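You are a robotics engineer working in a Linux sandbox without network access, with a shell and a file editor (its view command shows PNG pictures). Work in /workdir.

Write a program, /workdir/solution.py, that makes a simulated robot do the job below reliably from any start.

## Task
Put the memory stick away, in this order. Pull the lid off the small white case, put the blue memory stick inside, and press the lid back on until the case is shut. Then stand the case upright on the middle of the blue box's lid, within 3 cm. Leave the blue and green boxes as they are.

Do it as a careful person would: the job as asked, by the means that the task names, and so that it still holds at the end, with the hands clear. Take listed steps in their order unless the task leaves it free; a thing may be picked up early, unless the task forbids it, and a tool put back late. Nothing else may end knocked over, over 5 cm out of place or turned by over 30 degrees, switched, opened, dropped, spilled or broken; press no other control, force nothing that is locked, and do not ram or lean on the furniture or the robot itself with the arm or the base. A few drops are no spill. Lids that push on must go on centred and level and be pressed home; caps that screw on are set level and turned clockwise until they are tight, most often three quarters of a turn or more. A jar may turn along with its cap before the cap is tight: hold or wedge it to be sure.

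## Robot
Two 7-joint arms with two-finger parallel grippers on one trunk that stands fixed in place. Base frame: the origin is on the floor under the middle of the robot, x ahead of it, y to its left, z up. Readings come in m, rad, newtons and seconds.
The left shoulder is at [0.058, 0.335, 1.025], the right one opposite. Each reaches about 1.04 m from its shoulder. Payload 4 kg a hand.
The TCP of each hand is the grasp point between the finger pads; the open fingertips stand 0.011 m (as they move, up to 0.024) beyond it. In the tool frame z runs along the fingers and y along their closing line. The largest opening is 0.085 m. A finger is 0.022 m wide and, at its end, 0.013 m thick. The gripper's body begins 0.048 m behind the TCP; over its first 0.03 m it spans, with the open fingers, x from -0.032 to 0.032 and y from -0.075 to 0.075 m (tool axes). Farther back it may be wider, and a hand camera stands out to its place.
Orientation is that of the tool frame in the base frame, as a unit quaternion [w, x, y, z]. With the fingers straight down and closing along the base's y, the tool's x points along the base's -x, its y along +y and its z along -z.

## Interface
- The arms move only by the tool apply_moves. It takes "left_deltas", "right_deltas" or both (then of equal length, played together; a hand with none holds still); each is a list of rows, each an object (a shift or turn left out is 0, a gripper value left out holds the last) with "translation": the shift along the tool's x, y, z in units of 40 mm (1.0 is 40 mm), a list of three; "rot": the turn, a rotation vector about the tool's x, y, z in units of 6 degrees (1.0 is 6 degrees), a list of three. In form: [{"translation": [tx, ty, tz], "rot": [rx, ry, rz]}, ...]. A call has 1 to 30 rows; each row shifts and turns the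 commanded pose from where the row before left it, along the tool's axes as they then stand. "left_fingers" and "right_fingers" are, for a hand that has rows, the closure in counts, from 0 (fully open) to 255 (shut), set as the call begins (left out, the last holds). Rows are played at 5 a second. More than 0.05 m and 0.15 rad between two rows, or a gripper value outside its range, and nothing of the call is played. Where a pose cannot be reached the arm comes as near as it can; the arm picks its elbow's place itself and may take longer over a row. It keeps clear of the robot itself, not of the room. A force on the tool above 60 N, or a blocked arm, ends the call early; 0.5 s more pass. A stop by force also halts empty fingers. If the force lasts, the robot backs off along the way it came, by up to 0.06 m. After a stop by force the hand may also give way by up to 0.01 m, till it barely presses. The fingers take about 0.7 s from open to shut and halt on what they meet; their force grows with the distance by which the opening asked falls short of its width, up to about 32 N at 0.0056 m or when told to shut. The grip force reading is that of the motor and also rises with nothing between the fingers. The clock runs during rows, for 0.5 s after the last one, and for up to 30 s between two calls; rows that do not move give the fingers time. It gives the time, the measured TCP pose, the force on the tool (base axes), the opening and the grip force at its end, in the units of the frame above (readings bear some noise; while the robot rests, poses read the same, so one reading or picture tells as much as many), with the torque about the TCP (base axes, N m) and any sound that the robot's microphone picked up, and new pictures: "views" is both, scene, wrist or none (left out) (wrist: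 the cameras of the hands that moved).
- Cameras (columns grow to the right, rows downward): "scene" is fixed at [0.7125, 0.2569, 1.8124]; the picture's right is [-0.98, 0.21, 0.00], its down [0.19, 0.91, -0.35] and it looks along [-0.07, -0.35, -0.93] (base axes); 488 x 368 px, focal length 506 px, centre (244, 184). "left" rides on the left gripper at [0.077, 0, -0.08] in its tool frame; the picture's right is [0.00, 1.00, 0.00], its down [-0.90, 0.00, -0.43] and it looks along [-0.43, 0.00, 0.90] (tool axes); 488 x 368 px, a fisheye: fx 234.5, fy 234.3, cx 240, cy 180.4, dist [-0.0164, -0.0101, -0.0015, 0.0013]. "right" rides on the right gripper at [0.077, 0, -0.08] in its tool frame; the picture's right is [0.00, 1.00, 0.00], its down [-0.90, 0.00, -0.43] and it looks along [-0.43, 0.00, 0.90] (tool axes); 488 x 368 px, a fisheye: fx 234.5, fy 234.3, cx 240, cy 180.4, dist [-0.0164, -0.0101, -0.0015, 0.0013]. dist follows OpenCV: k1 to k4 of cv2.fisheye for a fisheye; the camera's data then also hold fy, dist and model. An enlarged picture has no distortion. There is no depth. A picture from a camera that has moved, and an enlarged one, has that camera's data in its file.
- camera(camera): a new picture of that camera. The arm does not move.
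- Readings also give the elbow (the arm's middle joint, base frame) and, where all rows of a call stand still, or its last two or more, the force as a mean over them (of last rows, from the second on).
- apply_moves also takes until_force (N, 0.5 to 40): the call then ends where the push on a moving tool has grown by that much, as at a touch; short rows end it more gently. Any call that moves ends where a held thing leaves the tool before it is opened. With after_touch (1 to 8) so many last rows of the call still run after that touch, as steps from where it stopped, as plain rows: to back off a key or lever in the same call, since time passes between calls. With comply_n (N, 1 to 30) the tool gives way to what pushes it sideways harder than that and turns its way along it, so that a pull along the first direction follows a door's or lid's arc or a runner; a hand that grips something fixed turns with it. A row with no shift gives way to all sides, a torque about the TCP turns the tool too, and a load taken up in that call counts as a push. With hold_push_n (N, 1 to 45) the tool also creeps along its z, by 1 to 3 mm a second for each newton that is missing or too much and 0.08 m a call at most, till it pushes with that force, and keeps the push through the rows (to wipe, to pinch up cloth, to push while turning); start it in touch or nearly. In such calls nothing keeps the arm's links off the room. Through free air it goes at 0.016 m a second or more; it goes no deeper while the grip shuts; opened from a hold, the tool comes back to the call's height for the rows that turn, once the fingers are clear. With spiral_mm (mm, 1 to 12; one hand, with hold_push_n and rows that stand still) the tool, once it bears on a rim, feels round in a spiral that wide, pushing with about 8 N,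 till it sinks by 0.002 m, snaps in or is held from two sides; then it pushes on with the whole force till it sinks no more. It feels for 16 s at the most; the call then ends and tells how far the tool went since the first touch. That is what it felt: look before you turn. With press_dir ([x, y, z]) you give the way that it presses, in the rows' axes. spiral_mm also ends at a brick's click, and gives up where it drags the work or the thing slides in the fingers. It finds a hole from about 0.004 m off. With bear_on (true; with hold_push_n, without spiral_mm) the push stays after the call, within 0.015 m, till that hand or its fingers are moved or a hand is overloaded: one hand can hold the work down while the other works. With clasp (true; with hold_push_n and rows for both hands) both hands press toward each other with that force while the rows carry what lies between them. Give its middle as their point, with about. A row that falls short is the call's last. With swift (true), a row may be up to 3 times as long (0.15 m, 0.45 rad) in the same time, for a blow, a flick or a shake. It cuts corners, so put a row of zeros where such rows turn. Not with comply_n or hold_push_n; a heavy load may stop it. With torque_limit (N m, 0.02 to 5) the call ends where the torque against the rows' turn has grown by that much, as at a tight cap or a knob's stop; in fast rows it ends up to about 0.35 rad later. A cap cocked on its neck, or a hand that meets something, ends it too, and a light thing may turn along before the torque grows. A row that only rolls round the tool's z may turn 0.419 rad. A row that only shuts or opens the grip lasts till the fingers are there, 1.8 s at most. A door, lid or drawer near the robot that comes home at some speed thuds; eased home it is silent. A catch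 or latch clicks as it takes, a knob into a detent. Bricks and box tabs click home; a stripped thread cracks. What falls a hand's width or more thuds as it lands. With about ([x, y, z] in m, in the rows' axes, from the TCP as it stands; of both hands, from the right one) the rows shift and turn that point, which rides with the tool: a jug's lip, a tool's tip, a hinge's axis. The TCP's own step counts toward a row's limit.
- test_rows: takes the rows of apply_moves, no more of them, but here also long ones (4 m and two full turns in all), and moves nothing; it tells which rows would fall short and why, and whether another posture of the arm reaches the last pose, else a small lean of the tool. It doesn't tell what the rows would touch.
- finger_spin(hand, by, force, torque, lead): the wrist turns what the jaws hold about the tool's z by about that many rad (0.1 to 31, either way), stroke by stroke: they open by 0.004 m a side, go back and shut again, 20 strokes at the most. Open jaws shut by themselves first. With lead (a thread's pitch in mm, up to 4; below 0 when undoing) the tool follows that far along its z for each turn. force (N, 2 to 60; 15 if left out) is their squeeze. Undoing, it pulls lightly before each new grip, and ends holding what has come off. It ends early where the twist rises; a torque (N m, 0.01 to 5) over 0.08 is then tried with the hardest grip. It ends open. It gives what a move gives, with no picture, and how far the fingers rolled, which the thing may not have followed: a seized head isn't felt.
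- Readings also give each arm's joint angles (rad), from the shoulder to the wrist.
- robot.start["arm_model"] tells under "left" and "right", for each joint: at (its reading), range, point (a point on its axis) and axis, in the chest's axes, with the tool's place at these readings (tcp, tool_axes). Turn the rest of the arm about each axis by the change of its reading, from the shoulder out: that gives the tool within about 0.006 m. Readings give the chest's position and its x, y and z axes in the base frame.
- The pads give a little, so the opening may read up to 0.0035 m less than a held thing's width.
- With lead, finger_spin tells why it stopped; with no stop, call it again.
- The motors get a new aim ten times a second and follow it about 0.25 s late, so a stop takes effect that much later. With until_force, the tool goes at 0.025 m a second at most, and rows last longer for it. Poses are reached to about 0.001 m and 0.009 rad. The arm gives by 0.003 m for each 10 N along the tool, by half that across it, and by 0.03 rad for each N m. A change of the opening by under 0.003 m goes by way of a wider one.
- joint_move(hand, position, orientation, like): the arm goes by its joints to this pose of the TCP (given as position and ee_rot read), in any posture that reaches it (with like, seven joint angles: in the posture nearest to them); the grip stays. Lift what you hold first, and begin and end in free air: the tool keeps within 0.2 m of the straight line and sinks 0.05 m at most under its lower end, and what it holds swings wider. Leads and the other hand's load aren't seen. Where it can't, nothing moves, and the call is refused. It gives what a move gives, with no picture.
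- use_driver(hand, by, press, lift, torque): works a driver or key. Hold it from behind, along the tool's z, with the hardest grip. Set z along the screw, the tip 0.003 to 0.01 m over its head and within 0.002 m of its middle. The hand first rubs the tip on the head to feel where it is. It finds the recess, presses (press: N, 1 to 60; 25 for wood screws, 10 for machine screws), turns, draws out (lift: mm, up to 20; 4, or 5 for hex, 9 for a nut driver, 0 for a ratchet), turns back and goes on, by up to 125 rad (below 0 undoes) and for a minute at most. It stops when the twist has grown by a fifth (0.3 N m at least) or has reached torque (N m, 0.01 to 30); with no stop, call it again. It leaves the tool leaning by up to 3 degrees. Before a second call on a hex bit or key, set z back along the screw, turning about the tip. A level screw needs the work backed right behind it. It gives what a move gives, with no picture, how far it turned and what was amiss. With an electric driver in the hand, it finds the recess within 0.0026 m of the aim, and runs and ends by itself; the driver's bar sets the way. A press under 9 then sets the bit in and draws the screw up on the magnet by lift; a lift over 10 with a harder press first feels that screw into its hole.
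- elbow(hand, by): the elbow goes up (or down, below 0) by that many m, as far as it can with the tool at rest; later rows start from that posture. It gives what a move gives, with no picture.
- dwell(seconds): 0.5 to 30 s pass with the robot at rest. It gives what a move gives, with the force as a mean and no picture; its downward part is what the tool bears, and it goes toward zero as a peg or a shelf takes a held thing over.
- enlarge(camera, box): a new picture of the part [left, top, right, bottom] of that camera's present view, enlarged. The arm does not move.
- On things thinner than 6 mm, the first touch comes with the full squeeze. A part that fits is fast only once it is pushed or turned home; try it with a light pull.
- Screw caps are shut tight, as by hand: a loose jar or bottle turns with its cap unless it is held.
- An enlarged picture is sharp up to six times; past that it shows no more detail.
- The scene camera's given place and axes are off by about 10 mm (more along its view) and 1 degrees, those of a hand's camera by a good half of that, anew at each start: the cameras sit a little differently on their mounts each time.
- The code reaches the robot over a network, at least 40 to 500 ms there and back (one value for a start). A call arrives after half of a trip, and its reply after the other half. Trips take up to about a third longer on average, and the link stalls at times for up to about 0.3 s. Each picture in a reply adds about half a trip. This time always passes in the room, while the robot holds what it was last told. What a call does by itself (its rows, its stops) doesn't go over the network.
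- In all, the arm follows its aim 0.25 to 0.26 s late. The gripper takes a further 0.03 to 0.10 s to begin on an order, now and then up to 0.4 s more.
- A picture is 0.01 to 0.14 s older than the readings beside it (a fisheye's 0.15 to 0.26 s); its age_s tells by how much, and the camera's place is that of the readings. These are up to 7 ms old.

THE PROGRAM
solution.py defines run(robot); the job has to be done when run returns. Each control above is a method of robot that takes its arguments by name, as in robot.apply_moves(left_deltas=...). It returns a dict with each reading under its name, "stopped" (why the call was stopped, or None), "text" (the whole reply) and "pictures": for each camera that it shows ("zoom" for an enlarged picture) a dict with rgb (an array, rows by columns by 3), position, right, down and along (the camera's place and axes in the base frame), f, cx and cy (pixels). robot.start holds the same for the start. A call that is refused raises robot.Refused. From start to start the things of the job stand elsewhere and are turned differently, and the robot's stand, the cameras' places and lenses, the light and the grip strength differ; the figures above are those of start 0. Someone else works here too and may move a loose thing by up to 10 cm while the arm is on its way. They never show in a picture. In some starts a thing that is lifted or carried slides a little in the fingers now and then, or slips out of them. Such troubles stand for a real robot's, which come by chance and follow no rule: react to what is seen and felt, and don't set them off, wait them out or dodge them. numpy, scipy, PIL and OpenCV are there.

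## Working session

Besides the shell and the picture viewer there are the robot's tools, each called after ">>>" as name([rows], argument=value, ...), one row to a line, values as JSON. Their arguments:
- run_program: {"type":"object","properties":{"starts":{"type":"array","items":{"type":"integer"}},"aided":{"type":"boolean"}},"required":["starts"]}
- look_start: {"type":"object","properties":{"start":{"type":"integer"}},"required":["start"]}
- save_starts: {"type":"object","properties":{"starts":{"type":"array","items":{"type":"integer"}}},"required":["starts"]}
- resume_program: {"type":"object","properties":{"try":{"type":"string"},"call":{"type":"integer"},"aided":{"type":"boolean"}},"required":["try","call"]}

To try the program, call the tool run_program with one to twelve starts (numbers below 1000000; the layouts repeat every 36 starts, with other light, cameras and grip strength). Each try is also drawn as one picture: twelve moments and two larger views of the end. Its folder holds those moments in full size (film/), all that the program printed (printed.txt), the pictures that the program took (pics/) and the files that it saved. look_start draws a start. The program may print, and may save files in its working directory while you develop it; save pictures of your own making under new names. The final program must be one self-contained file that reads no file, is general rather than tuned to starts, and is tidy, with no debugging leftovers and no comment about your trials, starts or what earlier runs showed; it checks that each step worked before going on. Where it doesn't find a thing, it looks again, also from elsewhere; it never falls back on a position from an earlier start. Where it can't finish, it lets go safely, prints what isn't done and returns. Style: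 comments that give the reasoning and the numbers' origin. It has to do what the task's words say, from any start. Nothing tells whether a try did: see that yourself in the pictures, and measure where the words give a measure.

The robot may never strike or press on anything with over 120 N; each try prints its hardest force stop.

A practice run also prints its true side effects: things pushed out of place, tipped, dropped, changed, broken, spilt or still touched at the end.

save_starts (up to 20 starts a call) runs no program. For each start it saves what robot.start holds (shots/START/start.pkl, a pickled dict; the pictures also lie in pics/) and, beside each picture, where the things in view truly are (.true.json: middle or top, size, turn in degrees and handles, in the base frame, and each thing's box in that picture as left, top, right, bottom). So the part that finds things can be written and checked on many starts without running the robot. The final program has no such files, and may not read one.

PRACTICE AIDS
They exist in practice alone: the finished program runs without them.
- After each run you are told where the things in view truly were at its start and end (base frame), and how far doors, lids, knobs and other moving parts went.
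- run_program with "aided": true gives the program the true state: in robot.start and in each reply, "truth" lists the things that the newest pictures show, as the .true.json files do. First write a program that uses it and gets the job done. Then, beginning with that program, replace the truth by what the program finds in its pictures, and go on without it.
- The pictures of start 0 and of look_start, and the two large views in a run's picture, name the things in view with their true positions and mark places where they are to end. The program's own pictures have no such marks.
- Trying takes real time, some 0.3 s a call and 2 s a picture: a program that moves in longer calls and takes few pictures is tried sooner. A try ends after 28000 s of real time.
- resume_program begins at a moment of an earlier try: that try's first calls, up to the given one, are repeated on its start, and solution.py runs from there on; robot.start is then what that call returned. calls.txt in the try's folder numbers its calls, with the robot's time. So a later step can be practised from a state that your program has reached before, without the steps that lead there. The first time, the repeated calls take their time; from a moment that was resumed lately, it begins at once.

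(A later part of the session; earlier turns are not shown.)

```bash
cd /workdir; cat src/b_geom.py; cat dev/debug.py; cat dev/sq.sh dev/lg.sh; ls runs | tail -30
```

```text
# ---------------------------------------------------------------------------- the things
# A thing's frame has its origin in the middle of its underside, x along its length (for the
# stick: toward the plug) and z up. Sizes are those of the things themselves.
SIZE = {'shut case': (0.058, 0.041, 0.075),
        'open case': (0.048, 0.034, 0.071),
        'lid': (0.058, 0.041, 0.010),
        'stick': (0.058, 0.018, 0.009),         # 44 mm of blue body and 14 mm of plug
        'blue box': (0.122, 0.152, 0.112),
        'green box': (0.165, 0.160, 0.079),
        'button': (0.200, 0.200, 0.110)}        # room for the stop button's box at any turn
LID_SEAT = SIZE['shut case'][2] - SIZE['lid'][2]


class Setback(Exception):
    """A step did not work; the job looks at everything anew and goes on from there."""


# ---------------------------------------------------------------------------- poses
UP = np.array([0.0, 0.0, 1.0])
inverse = np.linalg.inv


def pose(position=(0, 0, 0), turn=(0, 0, 0)):
    """The pose with that position and that rotation vector."""
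    T = np.eye(4)
    T[:3, :3] = cv2.Rodrigues(np.array(turn, float))[0]
    T[:3, 3] = position
    return T


def standing(position, yaw):
    return pose(position, yaw * UP)


def pointing(position, azimuth, pitch=np.pi / 2):
    """A tool pose with the fingers `pitch` below level and the camera toward `azimuth`."""
    return standing(position, azimuth) @ pose(turn=(0, np.pi / 2 - pitch, 0)).T @ pose(turn=(np.pi, 0, 0))


def moved(T, shift):
    T = T.copy()
    T[:3, 3] += shift
    return T


def backed(T, by):
    return moved(T, -by * T[:3, 2])


def placed(T, points):
    return np.asarray(points) @ T[:3, :3].T + T[:3, 3]


def turn_of(T):
    return Rotation.from_matrix(T[:3, :3]).as_rotvec()


def bearing(vector):
    return np.arctan2(vector[1], vector[0])


def wrapped(angle):
    return (angle + np.pi) % (2 * np.pi) - np.pi


def distance(A, B):
    return np.linalg.norm(A[:3, 3] - B[:3, 3])


def angle(A, B):
    return np.linalg.norm(turn_of(inverse(A) @ B))


def upright(T):
    return T[2, 2] > np.cos(np.radians(12))


def between(A, B, step, turn):
    """Poses from A (left out) to B, at most `step` and `turn` apart."""
    rotation = turn_of(inverse(A) @ B)
    count = max(1, int(np.ceil(max(distance(A, B) / step, np.linalg.norm(rotation) / turn))))
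    return [moved(A @ pose(turn=rotation * s), (B[:3, 3] - A[:3, 3]) * s)
            for s in np.arange(1, count + 1) / count]


def divided(start, path, step, turn):
    return [T for A, B in zip([start] + path, path) for T in between(A, B, step, turn)]


# ---------------------------------------------------------------------------- clearance
def fingertip(opening):
    """How far the tips stand beyond the TCP: on their 57 mm links, 11 mm open to 24 mm shut."""
    return 0.024 - 0.057 + np.sqrt(0.057 ** 2 - (opening / 2 - 0.005) ** 2)


def hand_boxes(opening):
    """The hand as boxes (low corner, high corner) in the tool frame; the two pads come first.

    Pads and palm follow the data sheet; the rest is measured on the hand.
    """
    tip, half = fingertip(opening), opening / 2
    pads = [((-0.011, half, tip - 0.040), (0.011, half + 0.013, tip)),
            ((-0.011, -half - 0.013, tip - 0.040), (0.011, -half, tip))]
    return np.array(pads + [
        ((-0.014, -half - 0.033, tip - 0.066), (0.014, -half, tip - 0.040)),    # knuckles
        ((-0.014, half, tip - 0.066), (0.014, half + 0.033, tip - 0.040)),
        ((-0.020, -half - 0.012, -0.070), (0.020, half + 0.012, tip - 0.052)),  # inner links
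        ((-0.014, -0.075, -0.095), (0.014, 0.075, -0.040)),                     # outer links
        ((-0.032, -0.040, -0.090), (0.032, 0.040, -0.048)),                     # palm
        ((-0.053, -0.053, -0.180), (0.053, 0.053, -0.080)),                     # housing
        ((-0.048, -0.048, -0.350), (0.048, 0.048, -0.180)),                     # wrist
        ((0.030, -0.016, -0.110), (0.092, 0.016, -0.072)),                      # camera
        ((0.040, -0.046, -0.175), (0.070, 0.046, -0.140))])                     # sensor bar


def thing_box(name):
    x, y, z = SIZE[name]
    return np.array([(-x / 2, -y / 2, 0), (x / 2, y / 2, z)])


def middle(name, T):
    return placed(T, SIZE[name][2] / 2 * UP)


def top(name, T):
    return placed(T, SIZE[name][2] * UP)


def skin(box, spacing=0.014):
    """Points all over a box's faces."""
    axes = [np.linspace(a, b, int(np.ceil((b - a) / spacing)) + 1) for a, b in zip(*box)]
    grid = np.stack(np.meshgrid(*axes), -1).reshape(-1, 3)
    return grid[((grid == box[0]) | (grid == box[1])).any(axis=1)]


@functools.lru_cache(maxsize=None)
def hand_skin(opening_mm):
    """Points on the hand, and how many of the first belong to the pads."""
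    parts = [skin(box) for box in hand_boxes(opening_mm / 1000)]
    return np.vstack(parts), len(parts[0]) + len(parts[1])


def gap(points, obstacles):
    """The least distance from the points to any (pose, box): below 0 inside one, 0.1 at most."""
    least, columns = 0.1, np.ascontiguousarray(points.T)
    for T, (low, high) in obstacles:
        centre = placed(T, (low + high) / 2)
        outside = np.abs(T[:3, :3].T @ (columns - centre[:, None])) - (high - low)[:, None] / 2
        near = outside[:, outside.max(axis=0) < least]
        if near.size:
            lengths = np.linalg.norm(np.maximum(near, 0), axis=0) + np.minimum(near.max(axis=0), 0)
            least = min(least, lengths.min())
    return least



# ======== development only
import time as _time, pickle as _pickle, traceback as _tb
_LOG=open('log.txt','w'); _TR={}; _Q={}; _LT=['']; _N=[0]; _T=[0.]; _CALL=[0]
_print=print
def log(*a): _print('[%d %.0fs]'%(_CALL[0],_T[0]),*a,file=_LOG,flush=True)
_TN={'shut case':'small case','open case':'small case','lid':'small case lid','stick':'usb stick','blue box':'box lid','green box':'green'}
def _note(r):
    _T[0]=r.get('time',_T[0]) or _T[0]
    for k in('left','right'):
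        if k+'_joint angles' in r: _Q[k]=np.round(np.degrees(r[k+'_joint angles'])).astype(int).tolist()
    for t in r.get('truth',[]) or []:
        _TR['green' if t['name']=='box' and t['size'][0]>.15 else t['name']]=t
def _vs(name,T):
    t=_TR.get(_TN[name]); s='%s z%.3f yaw %.0f tilt %.0f'%(np.round(T[:2,3],3),T[2,3],np.degrees(bearing(T[:3,0])),np.degrees(np.arccos(min(1,T[2,2]))))
    if t:
        c=placed(T,UP*({'shut case':.0355,'blue box':.099}.get(name,SIZE[name][2]/2))); per=360 if name=='stick' else 90 if name=='green box' else 180
        s+=' ERR %s %.1f (true tilt %s)'%(np.round((c-t['centre'])*1000,1),(np.degrees(bearing(T[:3,0]))-t['yaw']+per/2)%per-per/2,t['tilt'])
    return s
class _Spy:
    def __init__(s,r): s._r=r; s.start=r.start; s.Refused=r.Refused; _note(r.start)
    def __getattr__(s,k):
        f=getattr(s._r,k)
        def g(**kw):
            r=f(**kw); _CALL[0]+=1; _note(r); _LT[0]=r['text']
            if r.get('stopped') and 'as much as was asked' not in r['stopped']: log('STOPPED',r['stopped'])
            if k!='test_rows' and 'heard' in r['text']: log([l for l in r['text'].splitlines() if l.startswith('heard')])
            return r
        return g
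_vi=View.__init__
def _vinit(s,picture,camera,cast): _vi(s,picture,camera,cast); s.pic=picture; s.cam=camera; s.cast=cast; _N[0]+=1; s.n=_N[0]; _LAST[0]=s
View.__init__=_vinit; _LAST=[None]
def _save(E,v,name,s,tag):
    im=np.ascontiguousarray(v.pic['rgb'][...,::-1])
    if s:
        T,b,_=E.solve([s],s.pose,s.pose,(.03,.03,.03,.1,.1,.1),[.003,.001,0,0],1e-4); Tc=inverse(v.frame(b))@T
        for p in v.pixels(placed(Tc,v.outline(name,Tc)[0])): cv2.circle(im,(int(p[0]*8),int(p[1]*8)),10,(0,0,255),-1,cv2.LINE_AA,3)
    cv2.putText(im,'%d %s %s %s %s'%(v.n,tag,name,v.cam,'%.2f'%s.sure if s else 'NONE'),(4,18),0,.6,(0,255,255),2); cv2.imwrite('v%03d.jpg'%v.n,im)
    if not s or s.sure<.86: _pickle.dump((v.pic,v.cam,v.cast,E.belief,E.certainty,dict(E.at),E.table_outline),open('v%03d.pkl'%v.n,'wb'))
def _wrap(cls,k,after):
    f=getattr(cls,k)
    def g(s,*a,**kw):
        n=_N[0]; r=f(s,*a,**kw); after(s,r,n,*a,**kw); return r
    setattr(cls,k,g)
def _seen(tag):
    def after(E,r,n,name,camera,*a,**kw):
        log('  ',tag,name,camera,'v%d'%_N[0] if _N[0]>n else 'no view','sure %.2f '%r.sure+_vs(name,r.pose)+(' KEPT' if tag=='glimpse' and r.pose is a[0] else '') if r else 'NONE')
        if _N[0]>n: _save(E,_LAST[0],name,r,tag)
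        if _N[0]>n and tag=='glimpse': v=_LAST[0]; _pickle.dump((v.pic,v.cam,v.cast,E.belief,E.certainty,name,a[0],E.arms[camera].pose,_TR.get(_TN[name])),open('g%03d.pkl'%v.n,'wb'))
    return after
for _k in('check','search','glimpse'):
    if hasattr(Eyes,_k): _wrap(Eyes,_k,_seen(_k))
_wrap(Eyes,'merge',lambda E,r,n,name,s:len(s)>1 and log(' MERGE',name,len(s),_vs(name,r),'table %.4f '%E.table))
def _P(T): return '%s az %.0f pitch %.0f'%(np.round(T[:3,3],3),np.degrees(bearing(T[:3,0]+T[:3,2])),np.degrees(np.arcsin(np.clip(-T[2,2],-1,1))))
def _before(cls,k,fmt):
    f=getattr(cls,k)
    def g(s,*a,**kw): log(k,fmt(s,*a,**kw)); return f(s,*a,**kw)
    setattr(cls,k,g)
for _k in('survey','open_case','fill_case','close_case','deliver','let_go','look_inside'): _before(Job,_k,lambda s:'='*20)
_before(Hands,'grasp',lambda s,arm,name,g:'%s %s grip %s %s'%(arm.side,name,[i for i,h in enumerate(GRIPS[name]) if h is g],_P(s.at[name]@g.pose)))
_before(Hands,'stopover',lambda s,e:e.name)
_wrap(Hands,'travel',lambda s,r,n,arm,goal,*a,**k:log(' travel',arm.side,_P(goal),'err',np.round((arm.pose-goal)[:3,3]*1000,1),'tw %.0f'%np.degrees(arm.angles(goal)[0]),_Q[arm.side],np.round(arm.elbow,2)))
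_wrap(Hands,'grasp',lambda s,r,n,arm,name,g:log(' grasped',r,'%.4f'%arm.opening,np.round((arm.grip.pose-g.pose)[:3,3]*1000,1) if r else ''))
_wrap(Hands,'carry',lambda s,r,n,arm,e:(_G.__setitem__(0,r@arm.grip.pose),log(' carried',e.name,_P(_G[0]))))
_G=[np.eye(4)]
_wrap(Arm,'feel',lambda s,r,n,t,f,*a:r and log(' felt',f,np.round(s.pose[:3,3],4),'vs goal',np.round((s.pose-_G[0])[:3,3]*1000,1)))
_wrap(Arm,'can_follow',lambda s,r,n,p:r or log(' cannot follow',s.side,_LT[0][_LT[0].find('(row'):][:70]))
_wrap(Job,'tap',lambda s,r,n,*a:log(' tap %.4f table %.4f'%(r,s.eyes.table)))
_wrap(Eyes,'stick_inside',lambda s,r,n,*a:log(' inside',r))
def print(*a): log('PRINT',*a); _print(*a)
_wrap(Arm,'raise_elbow',lambda s,r,n:log(' elbow',s.side,np.round((s.pose-s.aim)[:3,3]*1000,1),_Q[s.side],np.round(s.elbow,2)))
_wrap(Arm,'unwind',lambda s,r,n:log(' UNWIND',s.side,np.round((s.pose-s.aim)[:3,3]*1000,1),_Q[s.side]))
_run=run
def run(robot):
    t=_time.process_time()
    try: _run(_Spy(robot))
    except Exception: log(_tb.format_exc()); print(_tb.format_exc()[-600:])
    print('%.0f s, cpu %.0f'%(_T[0],_time.process_time()-t))
_before(Hands,'drag',lambda s,n:n); _before(Hands,'take_over',lambda s,a:a.side); _before(Job,'turn_lid_over',lambda s:'='*20)
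#!/bin/sh
# sq.sh RUN FROM THING : the main events and where THING is
sed -n "/$2/,\$p" /workdir/runs/$1/log.txt | grep "grasp \|stopover\|drag\|PRINT\|take_over\|MERGE \($3\)" | sed 's/ERR.*true tilt/T/; s/) table.*//; s/  */ /g; s/\[ /[/g; s/^\[\([0-9]*\) [0-9]*s\]/\1/' | uniq -f1 | cut -c1-110
#!/bin/sh
# lg.sh RUN FROM TO [grep -v pattern]
sed -n "/$2/,/$3/p" /workdir/runs/$1/log.txt | grep -v "${4:-check\|search\|elbow\|box}" | sed 's/ table 0.78[0-9]*//; s/(true tilt \([0-9]*\))/T\1/; s/  */ /g; s/\[ /[/g; s/=*$//' | cut -c1-160
028_start115
028_start116
028_start117
028_start118
028_start119
029_start111
029_start120
029_start121
029_start122
029_start123
029_start124
029_start125
029_start126
029_start127
029_start128
029_start129
029_start130
030_start132
030_start133
030_start134
030_start135
030_start136
030_start137
030_start138
030_start139
030_start140
030_start141
030_start142
030_start143
031_start139
```

```bash
cd /workdir; cat src/c_eyes.py | sed -n 1,290p
```

```text
# ---------------------------------------------------------------------------- seeing
def rings(*sections, power=5, x=0.0):
    """Points round a rounded rectangle (a superellipse) for each (length, width, height) in mm."""
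    turn = np.linspace(0, 2 * np.pi, 48, endpoint=False)
    unit = np.column_stack([np.cos(turn), np.sin(turn)])
    unit /= np.linalg.norm(unit, power, axis=1, keepdims=True)
    return np.vstack([np.column_stack([unit * (length / 2, width / 2) + (x, 0), np.full(48, z)])
                      for length, width, z in sections]) / 1000


def corners(box):
    return np.array(list(itertools.product(*box.T)))


# What draws a thing's outline, as measured in close pictures: convex parts, the foremost
# first; -1 marks a hollow. Of the stick it is the blue body.
LID_SHAPE = rings((54.7, 38.5, 0.3), (55.7, 39.5, 1.3), (55.7, 39.5, 8.3), (54.9, 38.7, 9.2))
BODY_SHAPE = rings((44, 31, 0), (47.8, 33.8, 3), (47, 33.3, 65))
STICK_SHAPE = rings((40.4, 13.5, 0), (43.8, 17, 2), (43.8, 17, 7), (40.4, 13.5, 9), power=10, x=-6.5)
SHAPES = {'lid': [(LID_SHAPE, 1)],
          'shut case': [(LID_SHAPE + (LID_SEAT + 0.0003) * UP, 1), (BODY_SHAPE, 1)],
          'open case': [(rings((44.1, 31.2, 71.3)), -1),
                        (rings((48.4, 34.3, 64.5), (48.4, 34.3, 71.3)), 1), (BODY_SHAPE, 1)],
          'stick': [(STICK_SHAPE, 1)],
          'blue box': [(corners(thing_box('blue box') + [[0.0009], [-0.0007]]), 1)],    # blunt edges
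          'green box': [(corners(thing_box('green box') + [[0.0009], [-0.0007]]), 1)]}
PLUG = skin(np.array([(0.020, -0.005, 0.004), (0.028, 0.005, 0.0067)]), 0.0015)
# Upturned, the lid shows a rim 2 mm wide and then its hollow's wall; its top is flat out there.
LID_BANDS = np.array([rings((55.7 - 2 * inset, 39.5 - 2 * inset, 9.3)) for inset in np.arange(1, 10) / 2])
WHITE = ('shut case', 'open case', 'lid')

# How a thing can rest on a level surface, its usual way first. The shut case lies on its
# lid's edge, which stands out 3.5 mm on the long and 5 mm on the short sides.
QUARTER = np.pi / 2
OVERTURNED = pose(SIZE['lid'][2] * UP, (np.pi, 0, 0))
RESTS = {'shut case': [pose(), pose(0.017 * UP, (QUARTER - 0.054, 0, 0)),
                       pose(0.024 * UP, (0, QUARTER - 0.077, 0)), pose(0.075 * UP, (np.pi, 0, 0))],
         'open case': [pose(), pose(0.017 * UP, (QUARTER, 0, 0)), pose(0.024 * UP, (0, QUARTER, 0))],
         'stick': [pose(), pose(0.009 * UP, (QUARTER, 0, 0)),
                   pose(0.029 * UP, (0, -QUARTER, 0)), pose(0.029 * UP, (0, QUARTER, 0))],
         'lid': [pose(), OVERTURNED], 'blue box': [pose()], 'green box': [pose()]}

# Colours are (yellowness, greenness): logarithms of channel ratios, 0 for the white case.
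# The wood lies this far from white in any light, and so serves as the white balance.
WOOD = np.array([0.34, -0.05])
CAMERAS = ('scene', 'left', 'right')
AHEAD = np.array([0.6, 0.05, 0.78])         # where a table stands that both arms can work on
ARMS_LENGTH = 1.05                          # things farther from the robot are none of its job

# How far a pose may differ from its guess, along and about the base's axes or, for a thing
# between the pads, the tool's: there it can slide along x and z and turn about y.
BOUND, FREE = 1e-4, 1.0
RESTING = (FREE, FREE, BOUND, BOUND, BOUND, FREE)
HELD = (0.006, 0.002, 0.003, 0.01, 0.03, 0.02)
SURE = 0.72                                 # this much of an outline must lie on edges

Sighting = collections.namedtuple('Sighting', 'view points planes sure support pose')
UNSEEN = Sighting(None, None, None, 0.0, 0.0, None)


def ramp(x, zero, one):
    return np.clip((x - zero) / (one - zero), 0, 1)


def tints(rgb):
    """Each pixel's colour, and the logarithm of its brightness."""
    smooth = cv2.GaussianBlur(rgb.astype(np.float32), (0, 0), 0.8)
    red, green, blue = np.log(smooth + 4).transpose(2, 0, 1)
    return np.dstack([(red + green) / 2 - blue, green - red]), green


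def stated_pose(picture):
    T = pose(picture['position'])
    T[:3, :3] = np.column_stack([picture['right'], picture['down'], picture['along']])
    return T


def solids_of(name):
    return [part for part, sign in SHAPES[name] if sign > 0]


def half_turn(name):
    """The half turn that leaves a thing's outline as it is."""
    return pose(2 * SHAPES[name][-1][0].mean(axis=0) * (1, 1, 0), np.pi * UP)


class View:
    """A picture without distortion, and for each thing how much each pixel looks like it."""

    def __init__(self, picture, camera, cast):
        self.index = 6 * CAMERAS.index(camera)
        self.stated = stated_pose(picture)
        self.f, self.centre = picture['f'], np.array([picture['cx'], picture['cy']])
        tint, bright = tints(picture['rgb'])
        yellow, green = (tint - np.float32(cast)).transpose(2, 0, 1)
        wood = (abs(yellow - WOOD[0]) < 0.14) & (abs(green - WOOD[1]) < 0.1)
        bright = bright - (np.median(bright[wood]) if wood.mean() > 0.02 else np.log(110))
        grey = ramp(yellow, 0.3, 0.12) * ramp(yellow, -0.4, -0.2) * ramp(abs(green), 0.3, 0.15)
        # Against the wood the fingers' brightness is about -0.7 and the lid's 0.45.
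        self.like = dict.fromkeys(WHITE, grey * ramp(bright, -0.6, 0.5))
        # The stick's colour is about (-0.6, 0.3), the blue box's (-0.6, 0), the green's (0.4, 0.7).
        blue, hue = ramp(yellow, -0.1, -0.45), green / np.maximum(-yellow, 0.1)
        self.like['stick'] = blue * ramp(hue, 0.2, 0.35) * ramp(hue, 1.3, 0.8)
        self.like['blue box'] = blue * ramp(hue, 0.35, 0.2)
        self.like['green box'] = ramp(green, 0.15, 0.5) * ramp(yellow, -0.1, 0.1)
        self.like['button'] = ramp(green, -0.4, -0.7)
        self.like['wood'] = np.float32(wood & (bright > -0.6))
        self.like['shade'] = np.dstack([yellow, green, bright / 2])      # shadows count for less
        # The hands and the blue box may stand in front of a thing.
        self.like['cover'] = np.float32((grey > 0.5) & (bright < -0.3) | (self.like['blue box'] > 0.5))

    def frame(self, belief):
        """The camera's pose, corrected for how it sits on its mount."""
        return self.stated @ pose(*belief[self.index:self.index + 6].reshape(2, 3))

    def pixels(self, points):
        return self.centre + self.f * points[..., :2] / np.maximum(points[..., 2:], 0.01)

    def rays(self, pixels):
        return np.insert((pixels - self.centre) / self.f, 2, 1, axis=-1)

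    def sample(self, name, pixels):
        values = cv2.remap(self.like[name], np.float32(pixels).reshape(1, -1, 2), None,
                           cv2.INTER_LINEAR, borderMode=cv2.BORDER_REPLICATE)
        return values.reshape(pixels.shape[:-1] + self.like[name].shape[2:])

    def blobs(self, name):
        """The patches of a thing's colour as (mask, centre, area), the largest first."""
        mask = cv2.morphologyEx(np.uint8(self.like[name] > 0.33), cv2.MORPH_OPEN, np.ones((2, 2)))
        count, labels, stats, centres = cv2.connectedComponentsWithStats(mask)
        order = sorted(range(1, count), key=lambda k: -stats[k, cv2.CC_STAT_AREA])
        return [(labels == k, centres[k], float(stats[k, cv2.CC_STAT_AREA])) for k in order[:25]]

    def outline(self, name, T):
        """The points on the outline of a thing at T (camera frame), and the outward normals.

        The third result marks the points that have another part of the thing behind them.
        """
        found, solids = [], 0
        hulls = [cv2.convexHull(np.float32(self.pixels(placed(T, part)))) for part in solids_of(name)]
        for part, sign in SHAPES[name]:
            if sign < 0 and inverse(T)[2, 3] < part[0, 2] + 0.02:
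                continue                    # a hollow shows only from its open side
            pixels = np.float32(self.pixels(placed(T, part)))
            a = cv2.convexHull(pixels, returnPoints=False)[:, 0]
            b = np.roll(a, -1)
            lengths = np.linalg.norm(pixels[b] - pixels[a], axis=1)
            run = np.interp(np.arange(0.5, 60) / 60 * lengths.sum(),
                            np.append(0, lengths.cumsum()), np.arange(len(a) + 1))
            k, share = run.astype(int), run[:, None] % 1
            points = part[a[k]] * (1 - share) + part[b[k]] * share
            normals = sign * (pixels[b[k]] - pixels[a[k]])[:, ::-1] * (1, -1) / lengths[k, None]
            within = np.array([[cv2.pointPolygonTest(hull, p.tolist(), False) >= 0 for hull in hulls]
                               for p in self.pixels(placed(T, points))])
            behind = within[:, solids + (sign > 0):].any(axis=1)
            found.append(np.column_stack([points, normals, behind])[~within[:, :solids].any(axis=1)])
            solids += sign > 0
        found = np.vstack(found)
        return found[:, :3], found[:, 3:5], found[:, 5] > 0

    def edges(self, name, T, reach):
        """Seek the thing's edge up to `reach` metres to each side of its outline.

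        Returns the outline's points that have one, the planes from the camera through these
        edges, the share of the outline that has its edge close by, and these edges' strength.
        Edges need not show where something covers them, or where white lies on white.
        """
        points, normals, inner = self.outline(name, T)
        pixels = self.pixels(placed(T, points))
        span = int(np.clip(reach * self.f / T[2, 3], 3, 60))
        offsets = np.arange(-span - 3, span + 4)
        profile = self.sample(name, pixels[:, None] + offsets[:, None] * normals[:, None])
        fall, offsets = profile[:, :-4] - profile[:, 4:], offsets[2:-2]
        best = 1 + np.argmax((fall * (1 - 0.5 * abs(offsets) / span))[:, 1:-1], axis=1)
        before, peak, after = (fall[np.arange(len(best)), best + i] for i in (-1, 0, 1))
        vertex = (after - before) / np.maximum(4 * peak - 2 * before - 2 * after, 1e-6)
        offset = offsets[best] + np.clip(vertex, -1, 1)
        tangents = np.insert(normals[:, ::-1] * (1, -1), 2, 0, axis=1)
        planes = np.cross(self.rays(pixels + offset[:, None] * normals), tangents)
        planes /= np.linalg.norm(planes, axis=1, keepdims=True)

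        shown = ((pixels > 2) & (pixels < np.array(self.like[name].shape[::-1]) - 3)).all(axis=1)
        inside = pixels - 3 * normals
        bare = shown & ~inner & (self.sample('cover', inside) - self.sample(name, inside) < 0.5)
        seen = shown & (peak > 0.07)
        close = seen & (abs(offset) < span / 2 + 0.5)
        sure = close.sum() / max((close | bare).sum(), 0.6 * (~inner).sum())
        return points[seen], planes[seen], sure, np.minimum(peak[close], 0.3).sum()

    def overlay(self, name, T, worth):
        """Slide the thing's silhouette over a map at quarter size to where it covers the most.

        Returns what it covers there, and the shift in full pixels.
        """
        parts = [self.pixels(placed(T, part)) / 4 for part in solids_of(name)]
        low, high = np.floor(np.vstack(parts).min(axis=0)), np.ceil(np.vstack(parts).max(axis=0))
        if (high - low).max() > 200:
            return -np.inf, np.zeros(2)
        silhouette = np.zeros((high - low + 1).astype(int)[::-1], np.float32)
        for part in parts:
            cv2.fillConvexPoly(silhouette, cv2.convexHull(np.int32(16 * (part - low))), 1, shift=4)
        rows, columns = silhouette.shape
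        covered = cv2.matchTemplate(np.pad(worth, ((rows,), (columns,))), silhouette, cv2.TM_CCORR)
        _, most, _, place = cv2.minMaxLoc(covered)
        return most, 4 * (place - low - (columns, rows)) + 1.5


class Eyes:
    """Finds the things, and learns on the way how the cameras sit and how high the table is."""

    def __init__(self, robot, arms):
        self.robot, self.arms = robot, arms
        self.first = robot.start['pictures']
        self.mounts = {side: inverse(arm.pose) @ stated_pose(self.first[side]) for side, arm in arms.items()}
        self.casts = {}
        self.at = {}                        # where the things are that no hand carries
        self.table_outline = None
        # Six corrections for each camera, in its own frame, then the table's height. The
        # cameras' spreads are the data sheet's, the largest along the view.
        self.belief = np.append(np.zeros(18), AHEAD[2])
        scene, hand = [0.008, 0.008, 0.015] + [0.012] * 3, [0.004, 0.004, 0.008] + [0.008] * 3
        self.certainty = np.diag(np.array(scene + hand + hand + [0.03]) ** -2)

    # ---- pictures
    def picture(self, camera, point, radius):
        """An enlarged picture of what lies round a point, or None if that is out of view."""
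        lens = self.first[camera]
        C = stated_pose(lens) if camera == 'scene' else self.arms[camera].pose @ self.mounts[camera]
        x, y, z = placed(inverse(C), point)
        off_axis = np.arctan2(np.hypot(x, y), z)
        # The fisheyes are near enough to equidistant for choosing a part of the picture.
        spread = lens['f'] * (np.tan(off_axis) if camera == 'scene' else off_axis)
        centre = (lens['cx'], lens['cy']) + spread * np.array([x, y]) / max(np.hypot(x, y), 1e-9)
        size = np.array(lens['rgb'].shape[1::-1])
        half = np.clip(lens['f'] * np.arctan(radius / np.linalg.norm((x, y, z))), 30, size[1] / 2)
        if off_axis > np.radians(62) or (abs(centre - size / 2) > size / 2 + half / 2).any():
            return None
        centre = np.clip(centre, half, size - half)
        box = np.append(centre - half, centre + half).astype(int).tolist()
        return self.robot.enlarge(camera=camera, box=box)['pictures']['zoom']

    def view(self, camera, point, radius):
        if camera not in self.casts and not self.balance(camera):
            return None
        picture = self.picture(camera, point, radius)
        return picture and View(picture, camera, self.casts[camera])

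    def balance(self, camera):
        """Take a camera's colour cast from the wood: brighter than floor and hands, not white."""
        picture = self.picture(camera, AHEAD, 0.15)
        if picture:
            tint, bright = tints(picture['rgb'])
            usable = picture['rgb'].max(axis=2) < 250
            low, high = np.percentile(bright[usable], (60, 90))
            self.casts[camera] = np.median(tint[usable & (bright >= low) & (bright <= high)], axis=0) - WOOD
        return bool(picture)

    # ---- the table
    @property
    def table(self):
        return self.belief[18]

    def touched_table(self, height):
        """A touch tells the table's height to 0.3 mm, and through that something of the cameras."""
        self.certainty[18, 18] += 0.0003 ** -2
        change = np.linalg.inv(self.certainty)[18] * (height - self.table) / 0.0003 ** 2
        self.adopt(self.belief + change)

    def adopt(self, belief):
        for name, T in self.at.items():
            self.at[name] = moved(T, (belief[18] - self.table) * UP)
        self.belief = belief

    def hit(self, view, pixels, height):
        """Where the rays through the pixels come down to that height."""
        C = view.frame(self.belief)
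        rays = view.rays(pixels) @ C[:3, :3].T
        return C[:3, 3] + rays * (height - C[2, 3]) / np.minimum(rays[..., 2:], -1e-3)

    def shown(self, view, kind, points):
        """What one of the view's maps holds at these points of the base frame."""
        return view.sample(kind, view.pixels(placed(inverse(view.frame(self.belief)), points)))

    def find_table(self):
        """The table's outline is the hull of the wood, since things on it only make holes."""
        view = View(self.robot.camera(camera='scene')['pictures']['scene'], 'scene', self.casts['scene'])
        wood = view.blobs('wood')[0][0]
        hull = cv2.convexHull(cv2.findNonZero(np.uint8(wood)))[:, 0]
```

```bash
cd /workdir; cat src/c_eyes.py | sed -n 290,560p
```

```text
        hull = cv2.convexHull(cv2.findNonZero(np.uint8(wood)))[:, 0]
        self.table_outline = np.float32(self.hit(view, hull, self.table)[:, :2])

    def find_button(self):
        """The red stop button, 0.1 m above the table, is only something to keep clear of."""
        for camera in CAMERAS:
            view = self.view(camera, middle('blue box', self.at['blue box']), 0.6)
            for _, centre, area in view.blobs('button') if view else []:
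                place = self.hit(view, centre, self.table + 0.1) - 0.1 * UP
                width = np.sqrt(area) * distance(view.stated, pose(place)) / view.f
                if np.hypot(*place[:2]) < ARMS_LENGTH and width > 0.02:
                    self.at['button'] = pose(place)
                    return

    def inland(self, point):
        """How far inside the table's edge a point lies."""
        return cv2.pointPolygonTest(self.table_outline, (float(point[0]), float(point[1])), True)

    def level(self, name, view, pixel):
        """The height of what a thing seen at that pixel rests on."""
        if name == 'blue box':
            return self.table + SIZE['green box'][2]
        if name != 'green box' and 'blue box' in self.at:
            box = self.at['blue box']
            height = top('blue box', box)[2]
            spot = placed(inverse(box), self.hit(view, pixel, height + SIZE[name][2] / 2))
            if view.stated[2, 3] > height + 0.05 and (abs(spot) < thing_box('blue box')[1] + 0.01)[:2].all():
                return height
        return self.table

    # ---- fitting outlines
    def solve(self, sightings, T, guess, spread, blurs, doubt=1.0, axes=np.eye(3)):
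        """From T, find the pose and the corrections that best put the outlines on their edges.

        An edge is good to 0.3 mm and half a pixel. Errors along an outline go together, so
        its 60 points count as 10 only, and all of it may look swollen or shrunk by that much.
        Cauchy weights disarm edges that stray by more than the blur. With little `doubt` the
        cameras and the outline's size are taken as they are.
        """
        freedom = np.kron(np.eye(2), axes) / spread
        prior = block_diag(self.certainty / doubt, freedom @ freedom.T)
        rests = spread == RESTING           # then the thing rises and sinks with the table
        x = np.concatenate([np.zeros(19), (T - guess)[:3, 3], turn_of(T @ inverse(guess))])
        for blur in blurs:
            certainty, slope = prior.copy(), prior @ x
            for view, points, planes, *_ in sightings:
                C = view.frame(self.belief + x[:19])
                seen = placed(inverse(C) @ T, points)
                error = (seen * planes).sum(axis=1)
                normals = planes @ C[:3, :3].T
                J = np.zeros((len(points), 25))
                J[:, view.index:view.index + 6] = -np.hstack([planes, np.cross(seen, planes)])
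                J[:, 18] = rests * normals[:, 2]
                J[:, 19:] = np.hstack([normals, np.cross(points @ T[:3, :3].T, normals)])
                noise = 0.0003 + 0.5 * distance(C, T) / view.f
                weight = 10 / 60 / noise ** 2 / (1 + (error / (noise + blur)) ** 2)
                W = np.diag(weight) - np.outer(weight, weight) / (weight.sum() + noise ** -2 / doubt)
                certainty += J.T @ W @ J
                slope += J.T @ W @ error
            x -= np.linalg.solve(certainty, slope)
            T = moved(guess, x[19:22] + rests * x[18] * UP)
            T[:3, :3] = pose(turn=x[22:])[:3, :3] @ T[:3, :3]
        return T, self.belief + x[:19], certainty

    def align(self, view, name, T, guess, spread=RESTING, axes=np.eye(3)):
        """Draw the outline of the thing at T onto its edges, from 6 mm off down to 1.5 mm."""
        C, rests = view.frame(self.belief), spread == RESTING
        if rests:                           # the table's height and the cameras may still be off
            spread = (FREE, FREE, 0.01, BOUND, BOUND, FREE)
        scale = max(1, SIZE[name][0] / 0.07)        # the boxes are less true to their shape
        for reach in scale * np.array([0.006, 0.005, 0.003, 0.002, 0.0015]):
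            found = (view,) + view.edges(name, inverse(C) @ T, reach)
            T = self.solve([found], T, guess, spread, [reach / 3 - 0.0005] * 3, 1e-4, axes)[0]
        rise = T[2, 3] - guess[2, 3]
        if rests:
            T = self.right_way_round(view, name, T)
        points, planes, sure, support = view.edges(name, inverse(C) @ T, reach)
        if rests:
            ray = middle(name, T) - C[:3, 3]
            T = moved(T, ray * rise / max(-ray[2], 0.02))
            sure *= abs(rise) < 0.02 + 0.02 * np.linalg.norm(ray)
        return Sighting(view, points, planes, sure, support, T)

    def right_way_round(self, view, name, T):
        """Outlines do not tell the stick's ends or the lid's faces apart; their shading does."""
        if name == 'stick' and abs(T[2, 0]) < 0.5:
            clear_view = distance(view.stated, T) > 0.15        # any nearer, the pads flank its ends
            if clear_view and self.plug_shows(view, T @ half_turn(name)) > self.plug_shows(view, T) + 0.1:
                return T @ half_turn(name)
        elif name == 'lid':
            light = self.shown(view, 'shade', placed(T if upright(T) else T @ OVERTURNED, LID_BANDS))[..., 2]
            hollow = np.median(light[:4].max(axis=0) - light[4:].min(axis=0)) > 0.1     # its wall dims by 0.2
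            if hollow == upright(T):
                return T @ OVERTURNED
        return T

    def plug_shows(self, view, T):
        """The blue body is alike at both ends. The plug, bright or dark, differs from all round it."""
        plug, aside, beyond = placed(T, PLUG), 0.014 * np.cross(UP, T[:3, 0]), 0.017 * T[:3, 0]
        around = np.array([np.median(self.shown(view, 'shade', plug + shift - 0.003 * UP), axis=0)
                           for shift in (aside, -aside, beyond)])
        contrasts = ramp(np.linalg.norm(self.shown(view, 'shade', plug) - around[:, None], axis=2), 0, 0.3)
        return np.mean((1 - self.shown(view, 'stick', plug)) * contrasts, axis=1).min()

    def fit(self, view, name, blob):
        """Try each way of resting and each turn on a patch of colour; refine the best of them.

        The thing is also tried nearer and farther, as the cameras may be 0.015 m off that way.
        """
        mask, centre = blob
        worth = np.where(mask, 1, 0.75 * np.maximum(view.like['cover'], view.like[name] > 0.33) - 1)
        worth = cv2.resize(np.float32(worth), None, fx=0.25, fy=0.25, interpolation=cv2.INTER_AREA)
        to_camera, level = inverse(view.frame(self.belief)), self.level(name, view, centre)

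        def slid(T, rise, pixel):
            inner = placed(T, SHAPES[name][-1][0].mean(axis=0))
            there = moved(T, self.hit(view, pixel, inner[2]) - inner)
            covered, shift = view.overlay(name, to_camera @ there, worth)
            return covered, moved(T, self.hit(view, pixel + shift, inner[2]) - inner), rise, pixel + shift

        guesses = []
        for rest in RESTS[name][:1 if name == 'lid' else None]:
            trials = []
            yaws = np.radians(np.arange(0, 180 if upright(rest) else 360, 12))
            for yaw, rise in itertools.product(yaws, (0, -0.012, 0.012)):
                trials.append(slid(standing((level + rise) * UP, yaw) @ rest, rise, centre))
            # Seen from near by, a silhouette changes as it slides; so the best slide once more.
            trials = [slid(*trial[1:]) for trial in sorted(trials, key=lambda trial: -trial[0])[:12]]
            guesses += sorted(trials, key=lambda trial: -trial[0])[:3]
        # A guess has to account for half of the patch, and nearly for as much as the best does.
        needed = max(0.5 * mask.sum() / 16, 0.8 * max(guess[0] for guess in guesses))
        fits = [self.align(view, name, T, moved(T, -rise * UP))
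                for covered, T, rise, _ in guesses if covered >= needed]
        return max(fits, default=UNSEEN, key=lambda s: s.sure + 0.1 * (
            upright(s.pose) + (name == 'stick' and self.plug_shows(view, s.pose))))

    # ---- looking
    def patches(self, view, name):
        """The patches of colour that could be the thing, by size and place: (place, blob)."""
        x, y, z = SIZE[name]
        ground = np.maximum.reduce([view.like[kind] for kind in ('wood', 'blue box', 'green box')])
        for mask, centre, area in view.blobs(name):
            place = self.hit(view, centre, self.level(name, view, centre) + z / 2)
            area *= (placed(inverse(view.stated), place)[2] / view.f) ** 2
            if name in WHITE and 'button' in self.at and distance(pose(place), self.at['button']) < 0.11:
                continue                    # the button's box is light grey
            if np.hypot(*place[:2]) < ARMS_LENGTH and 0.06 < area / (x * y + x * z) < 2.5:
                border = cv2.dilate(np.uint8(mask), np.ones((15, 15))) > mask
                if ground[border].mean() > 0.1:
                    yield place, (mask, centre)

    def around(self, name, camera, point):
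        return self.view(camera, point, 0.045 + 0.6 * max(SIZE[name]))

    def recognise(self, view, name, near):
        """The thing, if one of the two patches nearest to a point is it and nothing else white."""
        for place, blob in sorted(self.patches(view, name), key=lambda p: np.linalg.norm(p[0] - near))[:2]:
            found = self.fit(view, name, blob) if np.linalg.norm(place - near) < 0.12 else UNSEEN
            rivals = (self.fit(view, other, blob) for other in WHITE if name in WHITE and other != name)
            if found.sure > SURE and all(rival.sure < found.sure + 0.05 for rival in rivals):
                return found
        return None

    def check(self, name, camera, T):
        """Look for a resting thing where it should be."""
        view = self.around(name, camera, middle(name, T))
        if not view:
            return None
        found = self.align(view, name, T, T)
        # In a hand's shadow the edges are faint; fewer will do to confirm that nothing changed.
        unchanged = distance(found.pose, T) < 0.003 and angle(found.pose, T) < 0.05
        if found.sure > (SURE - 0.1 if unchanged else SURE + 0.1):
            return found
        return self.recognise(view, name, middle(name, T))

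    def search(self, name, camera, near):
        """Look for a resting thing all over the table, nearest to a point first."""
        view = self.view(camera, near * (1, 1, 0) + self.table * UP, 0.4)
        places = [place for place, _ in self.patches(view, name)] if view else []
        for place in sorted(places, key=lambda place: np.linalg.norm(place - near))[:4]:
            view = self.around(name, camera, place)
            found = view and self.recognise(view, name, place)
            if found:
                return found
        return None

    def merge(self, name, sightings):
        """A resting thing's pose from several sightings, the closest one leading.

        Their differences tell how the cameras sit, if the thing's outline is true enough.
        """
        lead = max(sightings, key=lambda s: s.sure * s.view.f / distance(s.view.stated, s.pose))
        agreeing = []
        for s in sightings:
            if s.pose[:3, 0] @ lead.pose[:3, 0] < -0.5:
                s = s._replace(points=placed(half_turn(name), s.points), pose=s.pose @ half_turn(name))
            if distance(s.pose, lead.pose) < 0.06 and angle(s.pose, lead.pose) < 0.2:
                agreeing.append(s)
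        T, belief, C = self.solve(agreeing, lead.pose, lead.pose, RESTING, (0.03, 0.01, 0.003, 0.001, 0, 0))
        change = belief - self.belief
        if change @ self.certainty @ change > 6 ** 2:      # no camera is that far off: the thing moved
            T, belief, C = self.solve([lead], lead.pose, lead.pose, RESTING, (0.003, 0.001, 0, 0))
        elif len(agreeing) > 1 and name in WHITE + ('blue box',):
            self.certainty = C[:19, :19] - C[:19, 19:] @ np.linalg.solve(C[19:, 19:], C[19:, :19])
            self.adopt(belief)
        return moved(T, (self.table - belief[18]) * UP)

    def locate(self, name, cameras, every=False):
        """Find a resting thing anew, with the first camera that shows it or with every one.

        Returns the weight of the evidence: 0 if it is unseen, up to 1 for each camera.
        """
        known, sightings = self.at.get(name), []
        for camera in cameras:
            guess = sightings[0].pose if sightings else known
            found = guess is not None and self.check(name, camera, guess)
            if not found and not sightings:
                found = self.search(name, camera, AHEAD if guess is None else middle(name, guess))
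            if found:
                sightings.append(found)
                if not every:
                    break
        if not sightings:
            return 0
        T = self.merge(name, sightings)
        # A poor view may miss the lid's hollow, so its face goes by most votes.
        votes = [upright(S) for S in [s.pose for s in sightings] + [known] if S is not None]
        if name == 'lid' and upright(T) != (np.mean(votes) > 0.5):
            T = T @ OVERTURNED
        if known is not None and name != 'stick' and angle(T @ half_turn(name), known) < angle(T, known):
            T = T @ half_turn(name)         # the same pose, told as it was before
        self.at[name] = T
        return sum(s.sure ** 3 for s in sightings)

    def glimpse(self, name, camera, T):
        """Measure a thing in that camera's hand, where it may have slid from T. None if unseen."""
        view, tool = self.around(name, camera, middle(name, T)), self.arms[camera].pose
        if not view:
            return None
        # One camera tells depth and tilt poorly, so T stands unless another pose fits clearly better.
        kept = Sighting(view, *view.edges(name, inverse(view.frame(self.belief)) @ T, 0.0015), T)
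        down = -tool[2, :3] * (1, 0, 1)
        slides = [pose(sag * down + across * np.cross(down, (0, 1, 0)), (0, turn, 0))
                  for sag, across, turn in itertools.product(
                      (0, 0.008, 0.016), (0, 0.008, -0.008), (0, 0.15, -0.15, 0.35, -0.35))]
        guesses = [tool @ slide @ inverse(tool) @ T for slide in slides]
        fits = [self.align(view, name, guess, guess, HELD, tool[:3, :3]) for guess in guesses]
        weights = [1.6, 1.4] + [1] * (len(fits) - 1)
        best = max(zip(weights, [kept] + fits), key=lambda fit: fit[0] * fit[1].support)[1]
        return best if best is kept or best.sure > SURE else None

    def stick_inside(self, camera):
        """Whether blue as large as a quarter of the stick's end shows within the open case's rim."""
        found = self.check('open case', camera, self.at['open case'])
        if not found:
            raise Setback('the inside of the case is not to be seen')
        view, hollow = found.view, SHAPES['open case'][0][0]
        seen = placed(inverse(view.frame(self.belief)) @ found.pose, hollow)
        rim = cv2.fillConvexPoly(np.zeros_like(view.like['stick']), np.int32(view.pixels(seen)), 1)
        area = (rim * view.like['stick']).sum() * (seen[:, 2].mean() / view.f) ** 2
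        return area > SIZE['stick'][1] * SIZE['stick'][2] / 4
```

```bash
cd /workdir; sed -n '/close_case/,/deliver/p' runs/030_start139/log.txt | cut -c1-220 | tail -30; echo; sed -n 200,214p runs/030_start139/calls.txt | cut -c1-400; echo; sed -n '/close_case/,/deliver/p' runs/029_start129/log.txt | cut -c1-220 | tail -22
```

```text
[185 242s]    check lid scene v91 NONE
[186 242s]    check lid left v92 sure 0.67 [ 0.685 -0.15 ] z0.785 yaw 107 tilt 0
[186 242s]  MERGE lid 2 [ 0.685 -0.151] z0.785 yaw 107 tilt 0 table 0.7854 
[188 246s]    check lid right v93 sure 0.87 [ 0.684 -0.15 ] z0.785 yaw 107 tilt 0
[190 249s]    check lid right v94 sure 0.92 [ 0.684 -0.15 ] z0.785 yaw 108 tilt 0
[192 250s]    check lid right v95 sure 0.83 [ 0.685 -0.15 ] z0.785 yaw 108 tilt 0
[194 252s]    check lid right v96 sure 0.82 [ 0.685 -0.149] z0.785 yaw 108 tilt 0
[194 252s]  grasped True 0.0416 [-1.1  0.4 -0.4]
[196 254s]    glimpse lid right v97 sure 0.96 [ 0.686 -0.151] z0.801 yaw 108 tilt 1
[197 256s]  elbow right [1.4 0.2 0.3] [22, 58, 16, 54, -15, 70, -81] [ 0.4  -0.2   1.25]
[199 261s]  travel right [ 0.579 -0.068  0.894] az -73 pitch 89 err [ 0.1  0.4 -1.3] tw -101 [36, 45, 17, 70, -12, 67, -92] [ 0.3  -0.16  1.32]
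[200 261s]    glimpse lid right v98 sure 0.89 [ 0.58  -0.068] z0.869 yaw 107 tilt 0 KEPT
[201 261s]    check open case right v99 sure 0.99 [ 0.637 -0.051] z0.785 yaw 107 tilt 0
[201 261s]  carried lid [ 0.636 -0.051  0.874] az -73 pitch 89
[205 269s]  felt 3 [ 0.6368 -0.0519  0.8783] vs goal [ 0.5 -1.   4.5]
[208 288s]    glimpse lid right v100 sure 0.76 [ 0.635 -0.051] z0.859 yaw 107 tilt 0 KEPT
[210 294s]  travel right [ 0.579 -0.068  0.894] az -73 pitch 89 err [ -1.7   1.4 -10.8] tw -101 [36, 45, 17, 70, -12, 66, -92] [ 0.31 -0.16  1.32]
[211 294s]    glimpse lid right v101 sure 0.91 [ 0.578 -0.067] z0.859 yaw 107 tilt 0 KEPT
[212 294s]    check open case right v102 sure 1.00 [ 0.637 -0.051] z0.785 yaw 107 tilt 0
[212 294s]  carried lid [ 0.636 -0.051  0.874] az -73 pitch 89
[216 302s]  felt 3 [ 0.6361 -0.0509  0.8741] vs goal [-0.1  0.2  0.3]
[217 305s] ['heard: snap']
[218 306s]  felt 13 [ 0.6363 -0.0505  0.8729] vs goal [ 0.1  0.6 -0.9]
[221 309s]    check shut case right v103 sure 1.00 [ 0.637 -0.051] z0.785 yaw 106 tilt 0
[224 317s]  felt 2.5 [ 0.6366 -0.0507  0.884 ] vs goal [ 0.4  0.4 10.2]
[226 322s]  felt 20 [ 0.6367 -0.0506  0.8836] vs goal [0.5 0.5 9.8]
[227 324s]  tap 0.8602 table 0.7854
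[230 330s]  felt 2.5 [ 0.6372 -0.0505  0.884 ] vs goal [ 1.   0.6 10.2]
[231 332s]  tap 0.8602 table 0.7854
[232 334s] deliver ====================

200 261.2 s enlarge
201 261.8 s enlarge
202 263.9 s apply_moves
203 265.6 s apply_moves
204 267.7 s apply_moves
205 268.8 s dwell
206 286.6 s apply_moves
207 288.5 s apply_moves
208 288.6 s enlarge
209 289.3 s test_rows
210 293.6 s apply_moves
211 293.8 s enlarge
212 294.3 s enlarge
213 296.5 s apply_moves
214 297.5 s apply_moves

[363 497s]    glimpse lid left v174 sure 0.83 [0.477 0.223] z0.800 yaw 144 tilt 0 ERR [ 1.3 -0.2  0.2] 0.5 (true tilt 0) KEPT
[364 500s]  elbow left [ 0.1 -0.3  0.9] [0, 36, -22, 107, 20, 41, 4] [0.3  0.34 1.37]
[366 505s]  travel left [ 0.526 -0.007  0.893] az -84 pitch 90 err [-1.2 -1.   0.6] tw -49 [20, 48, -33, 70, 26, 69, 31] [0.35 0.23 1.31]
[367 505s]    glimpse lid left v175 sure 0.94 [ 0.526 -0.008] z0.870 yaw 96 tilt 0 ERR [ 0.5 -0.8  0. ] -0.1 (true tilt 0) KEPT
[368 505s]    check open case left v176 sure 1.00 [ 0.587 -0.002] z0.785 yaw 95 tilt 0 ERR [ 0.8 -0.8  0.2] 0.4 (true tilt 0)
[368 505s]  carried lid [ 0.587 -0.002  0.873] az -85 pitch 90
[372 513s]  felt 3 [ 0.5872 -0.0024  0.8791] vs goal [ 0.7 -0.1  6.2]
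[375 532s]    glimpse lid left v177 sure 0.72 [0.587 0.   ] z0.860 yaw 95 tilt 0 ERR [ 0.6 -0.8  0.2] 0.4 (true tilt 0) KEPT
[377 537s]  travel left [ 0.527 -0.007  0.893] az -85 pitch 90 err [-0.   1.4 -9.3] tw -49 [21, 48, -31, 71, 25, 68, 33] [0.35 0.23 1.31]
[378 537s]    glimpse lid left v178 sure 0.94 [ 0.527 -0.006] z0.860 yaw 95 tilt 0 ERR [ 0.  -1.6  0.1] 0.4 (true tilt 0) KEPT
[379 537s]    check open case left v179 sure 1.00 [0.587 0.001] z0.785 yaw 97 tilt 0 ERR [ 0.  -0.4  0.2] -0.5 (true tilt 0)
[379 537s]  carried lid [0.587 0.    0.873] az -83 pitch 90
[383 545s]  felt 3 [5.874e-01 5.000e-04 8.748e-01] vs goal [0.7 0.4 1.9]
[384 548s] ['heard: snap']
[385 549s]  felt 13 [ 5.873e-01 -3.000e-04  8.735e-01] vs goal [ 0.6 -0.4  0.6]
[388 553s]    check shut case left v180 sure 1.00 [0.588 0.001] z0.785 yaw 97 tilt 0 ERR [ 1.2 -0.4  0.2] -0.7 (true tilt 0)
[391 561s]  felt 2.5 [ 0.5884 -0.      0.8839] vs goal [ 1.7 -0.1 11. ]
[393 566s]  felt 20 [5.888e-01 2.000e-04 8.835e-01] vs goal [ 2.1  0.1 10.6]
[394 568s]  tap 0.8601 table 0.7849
[397 574s]  felt 2.5 [5.878e-01 1.000e-04 8.841e-01] vs goal [ 1.1 -0.  11.2]
[398 575s]  tap 0.8603 table 0.7849
[399 578s] deliver ====================
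```

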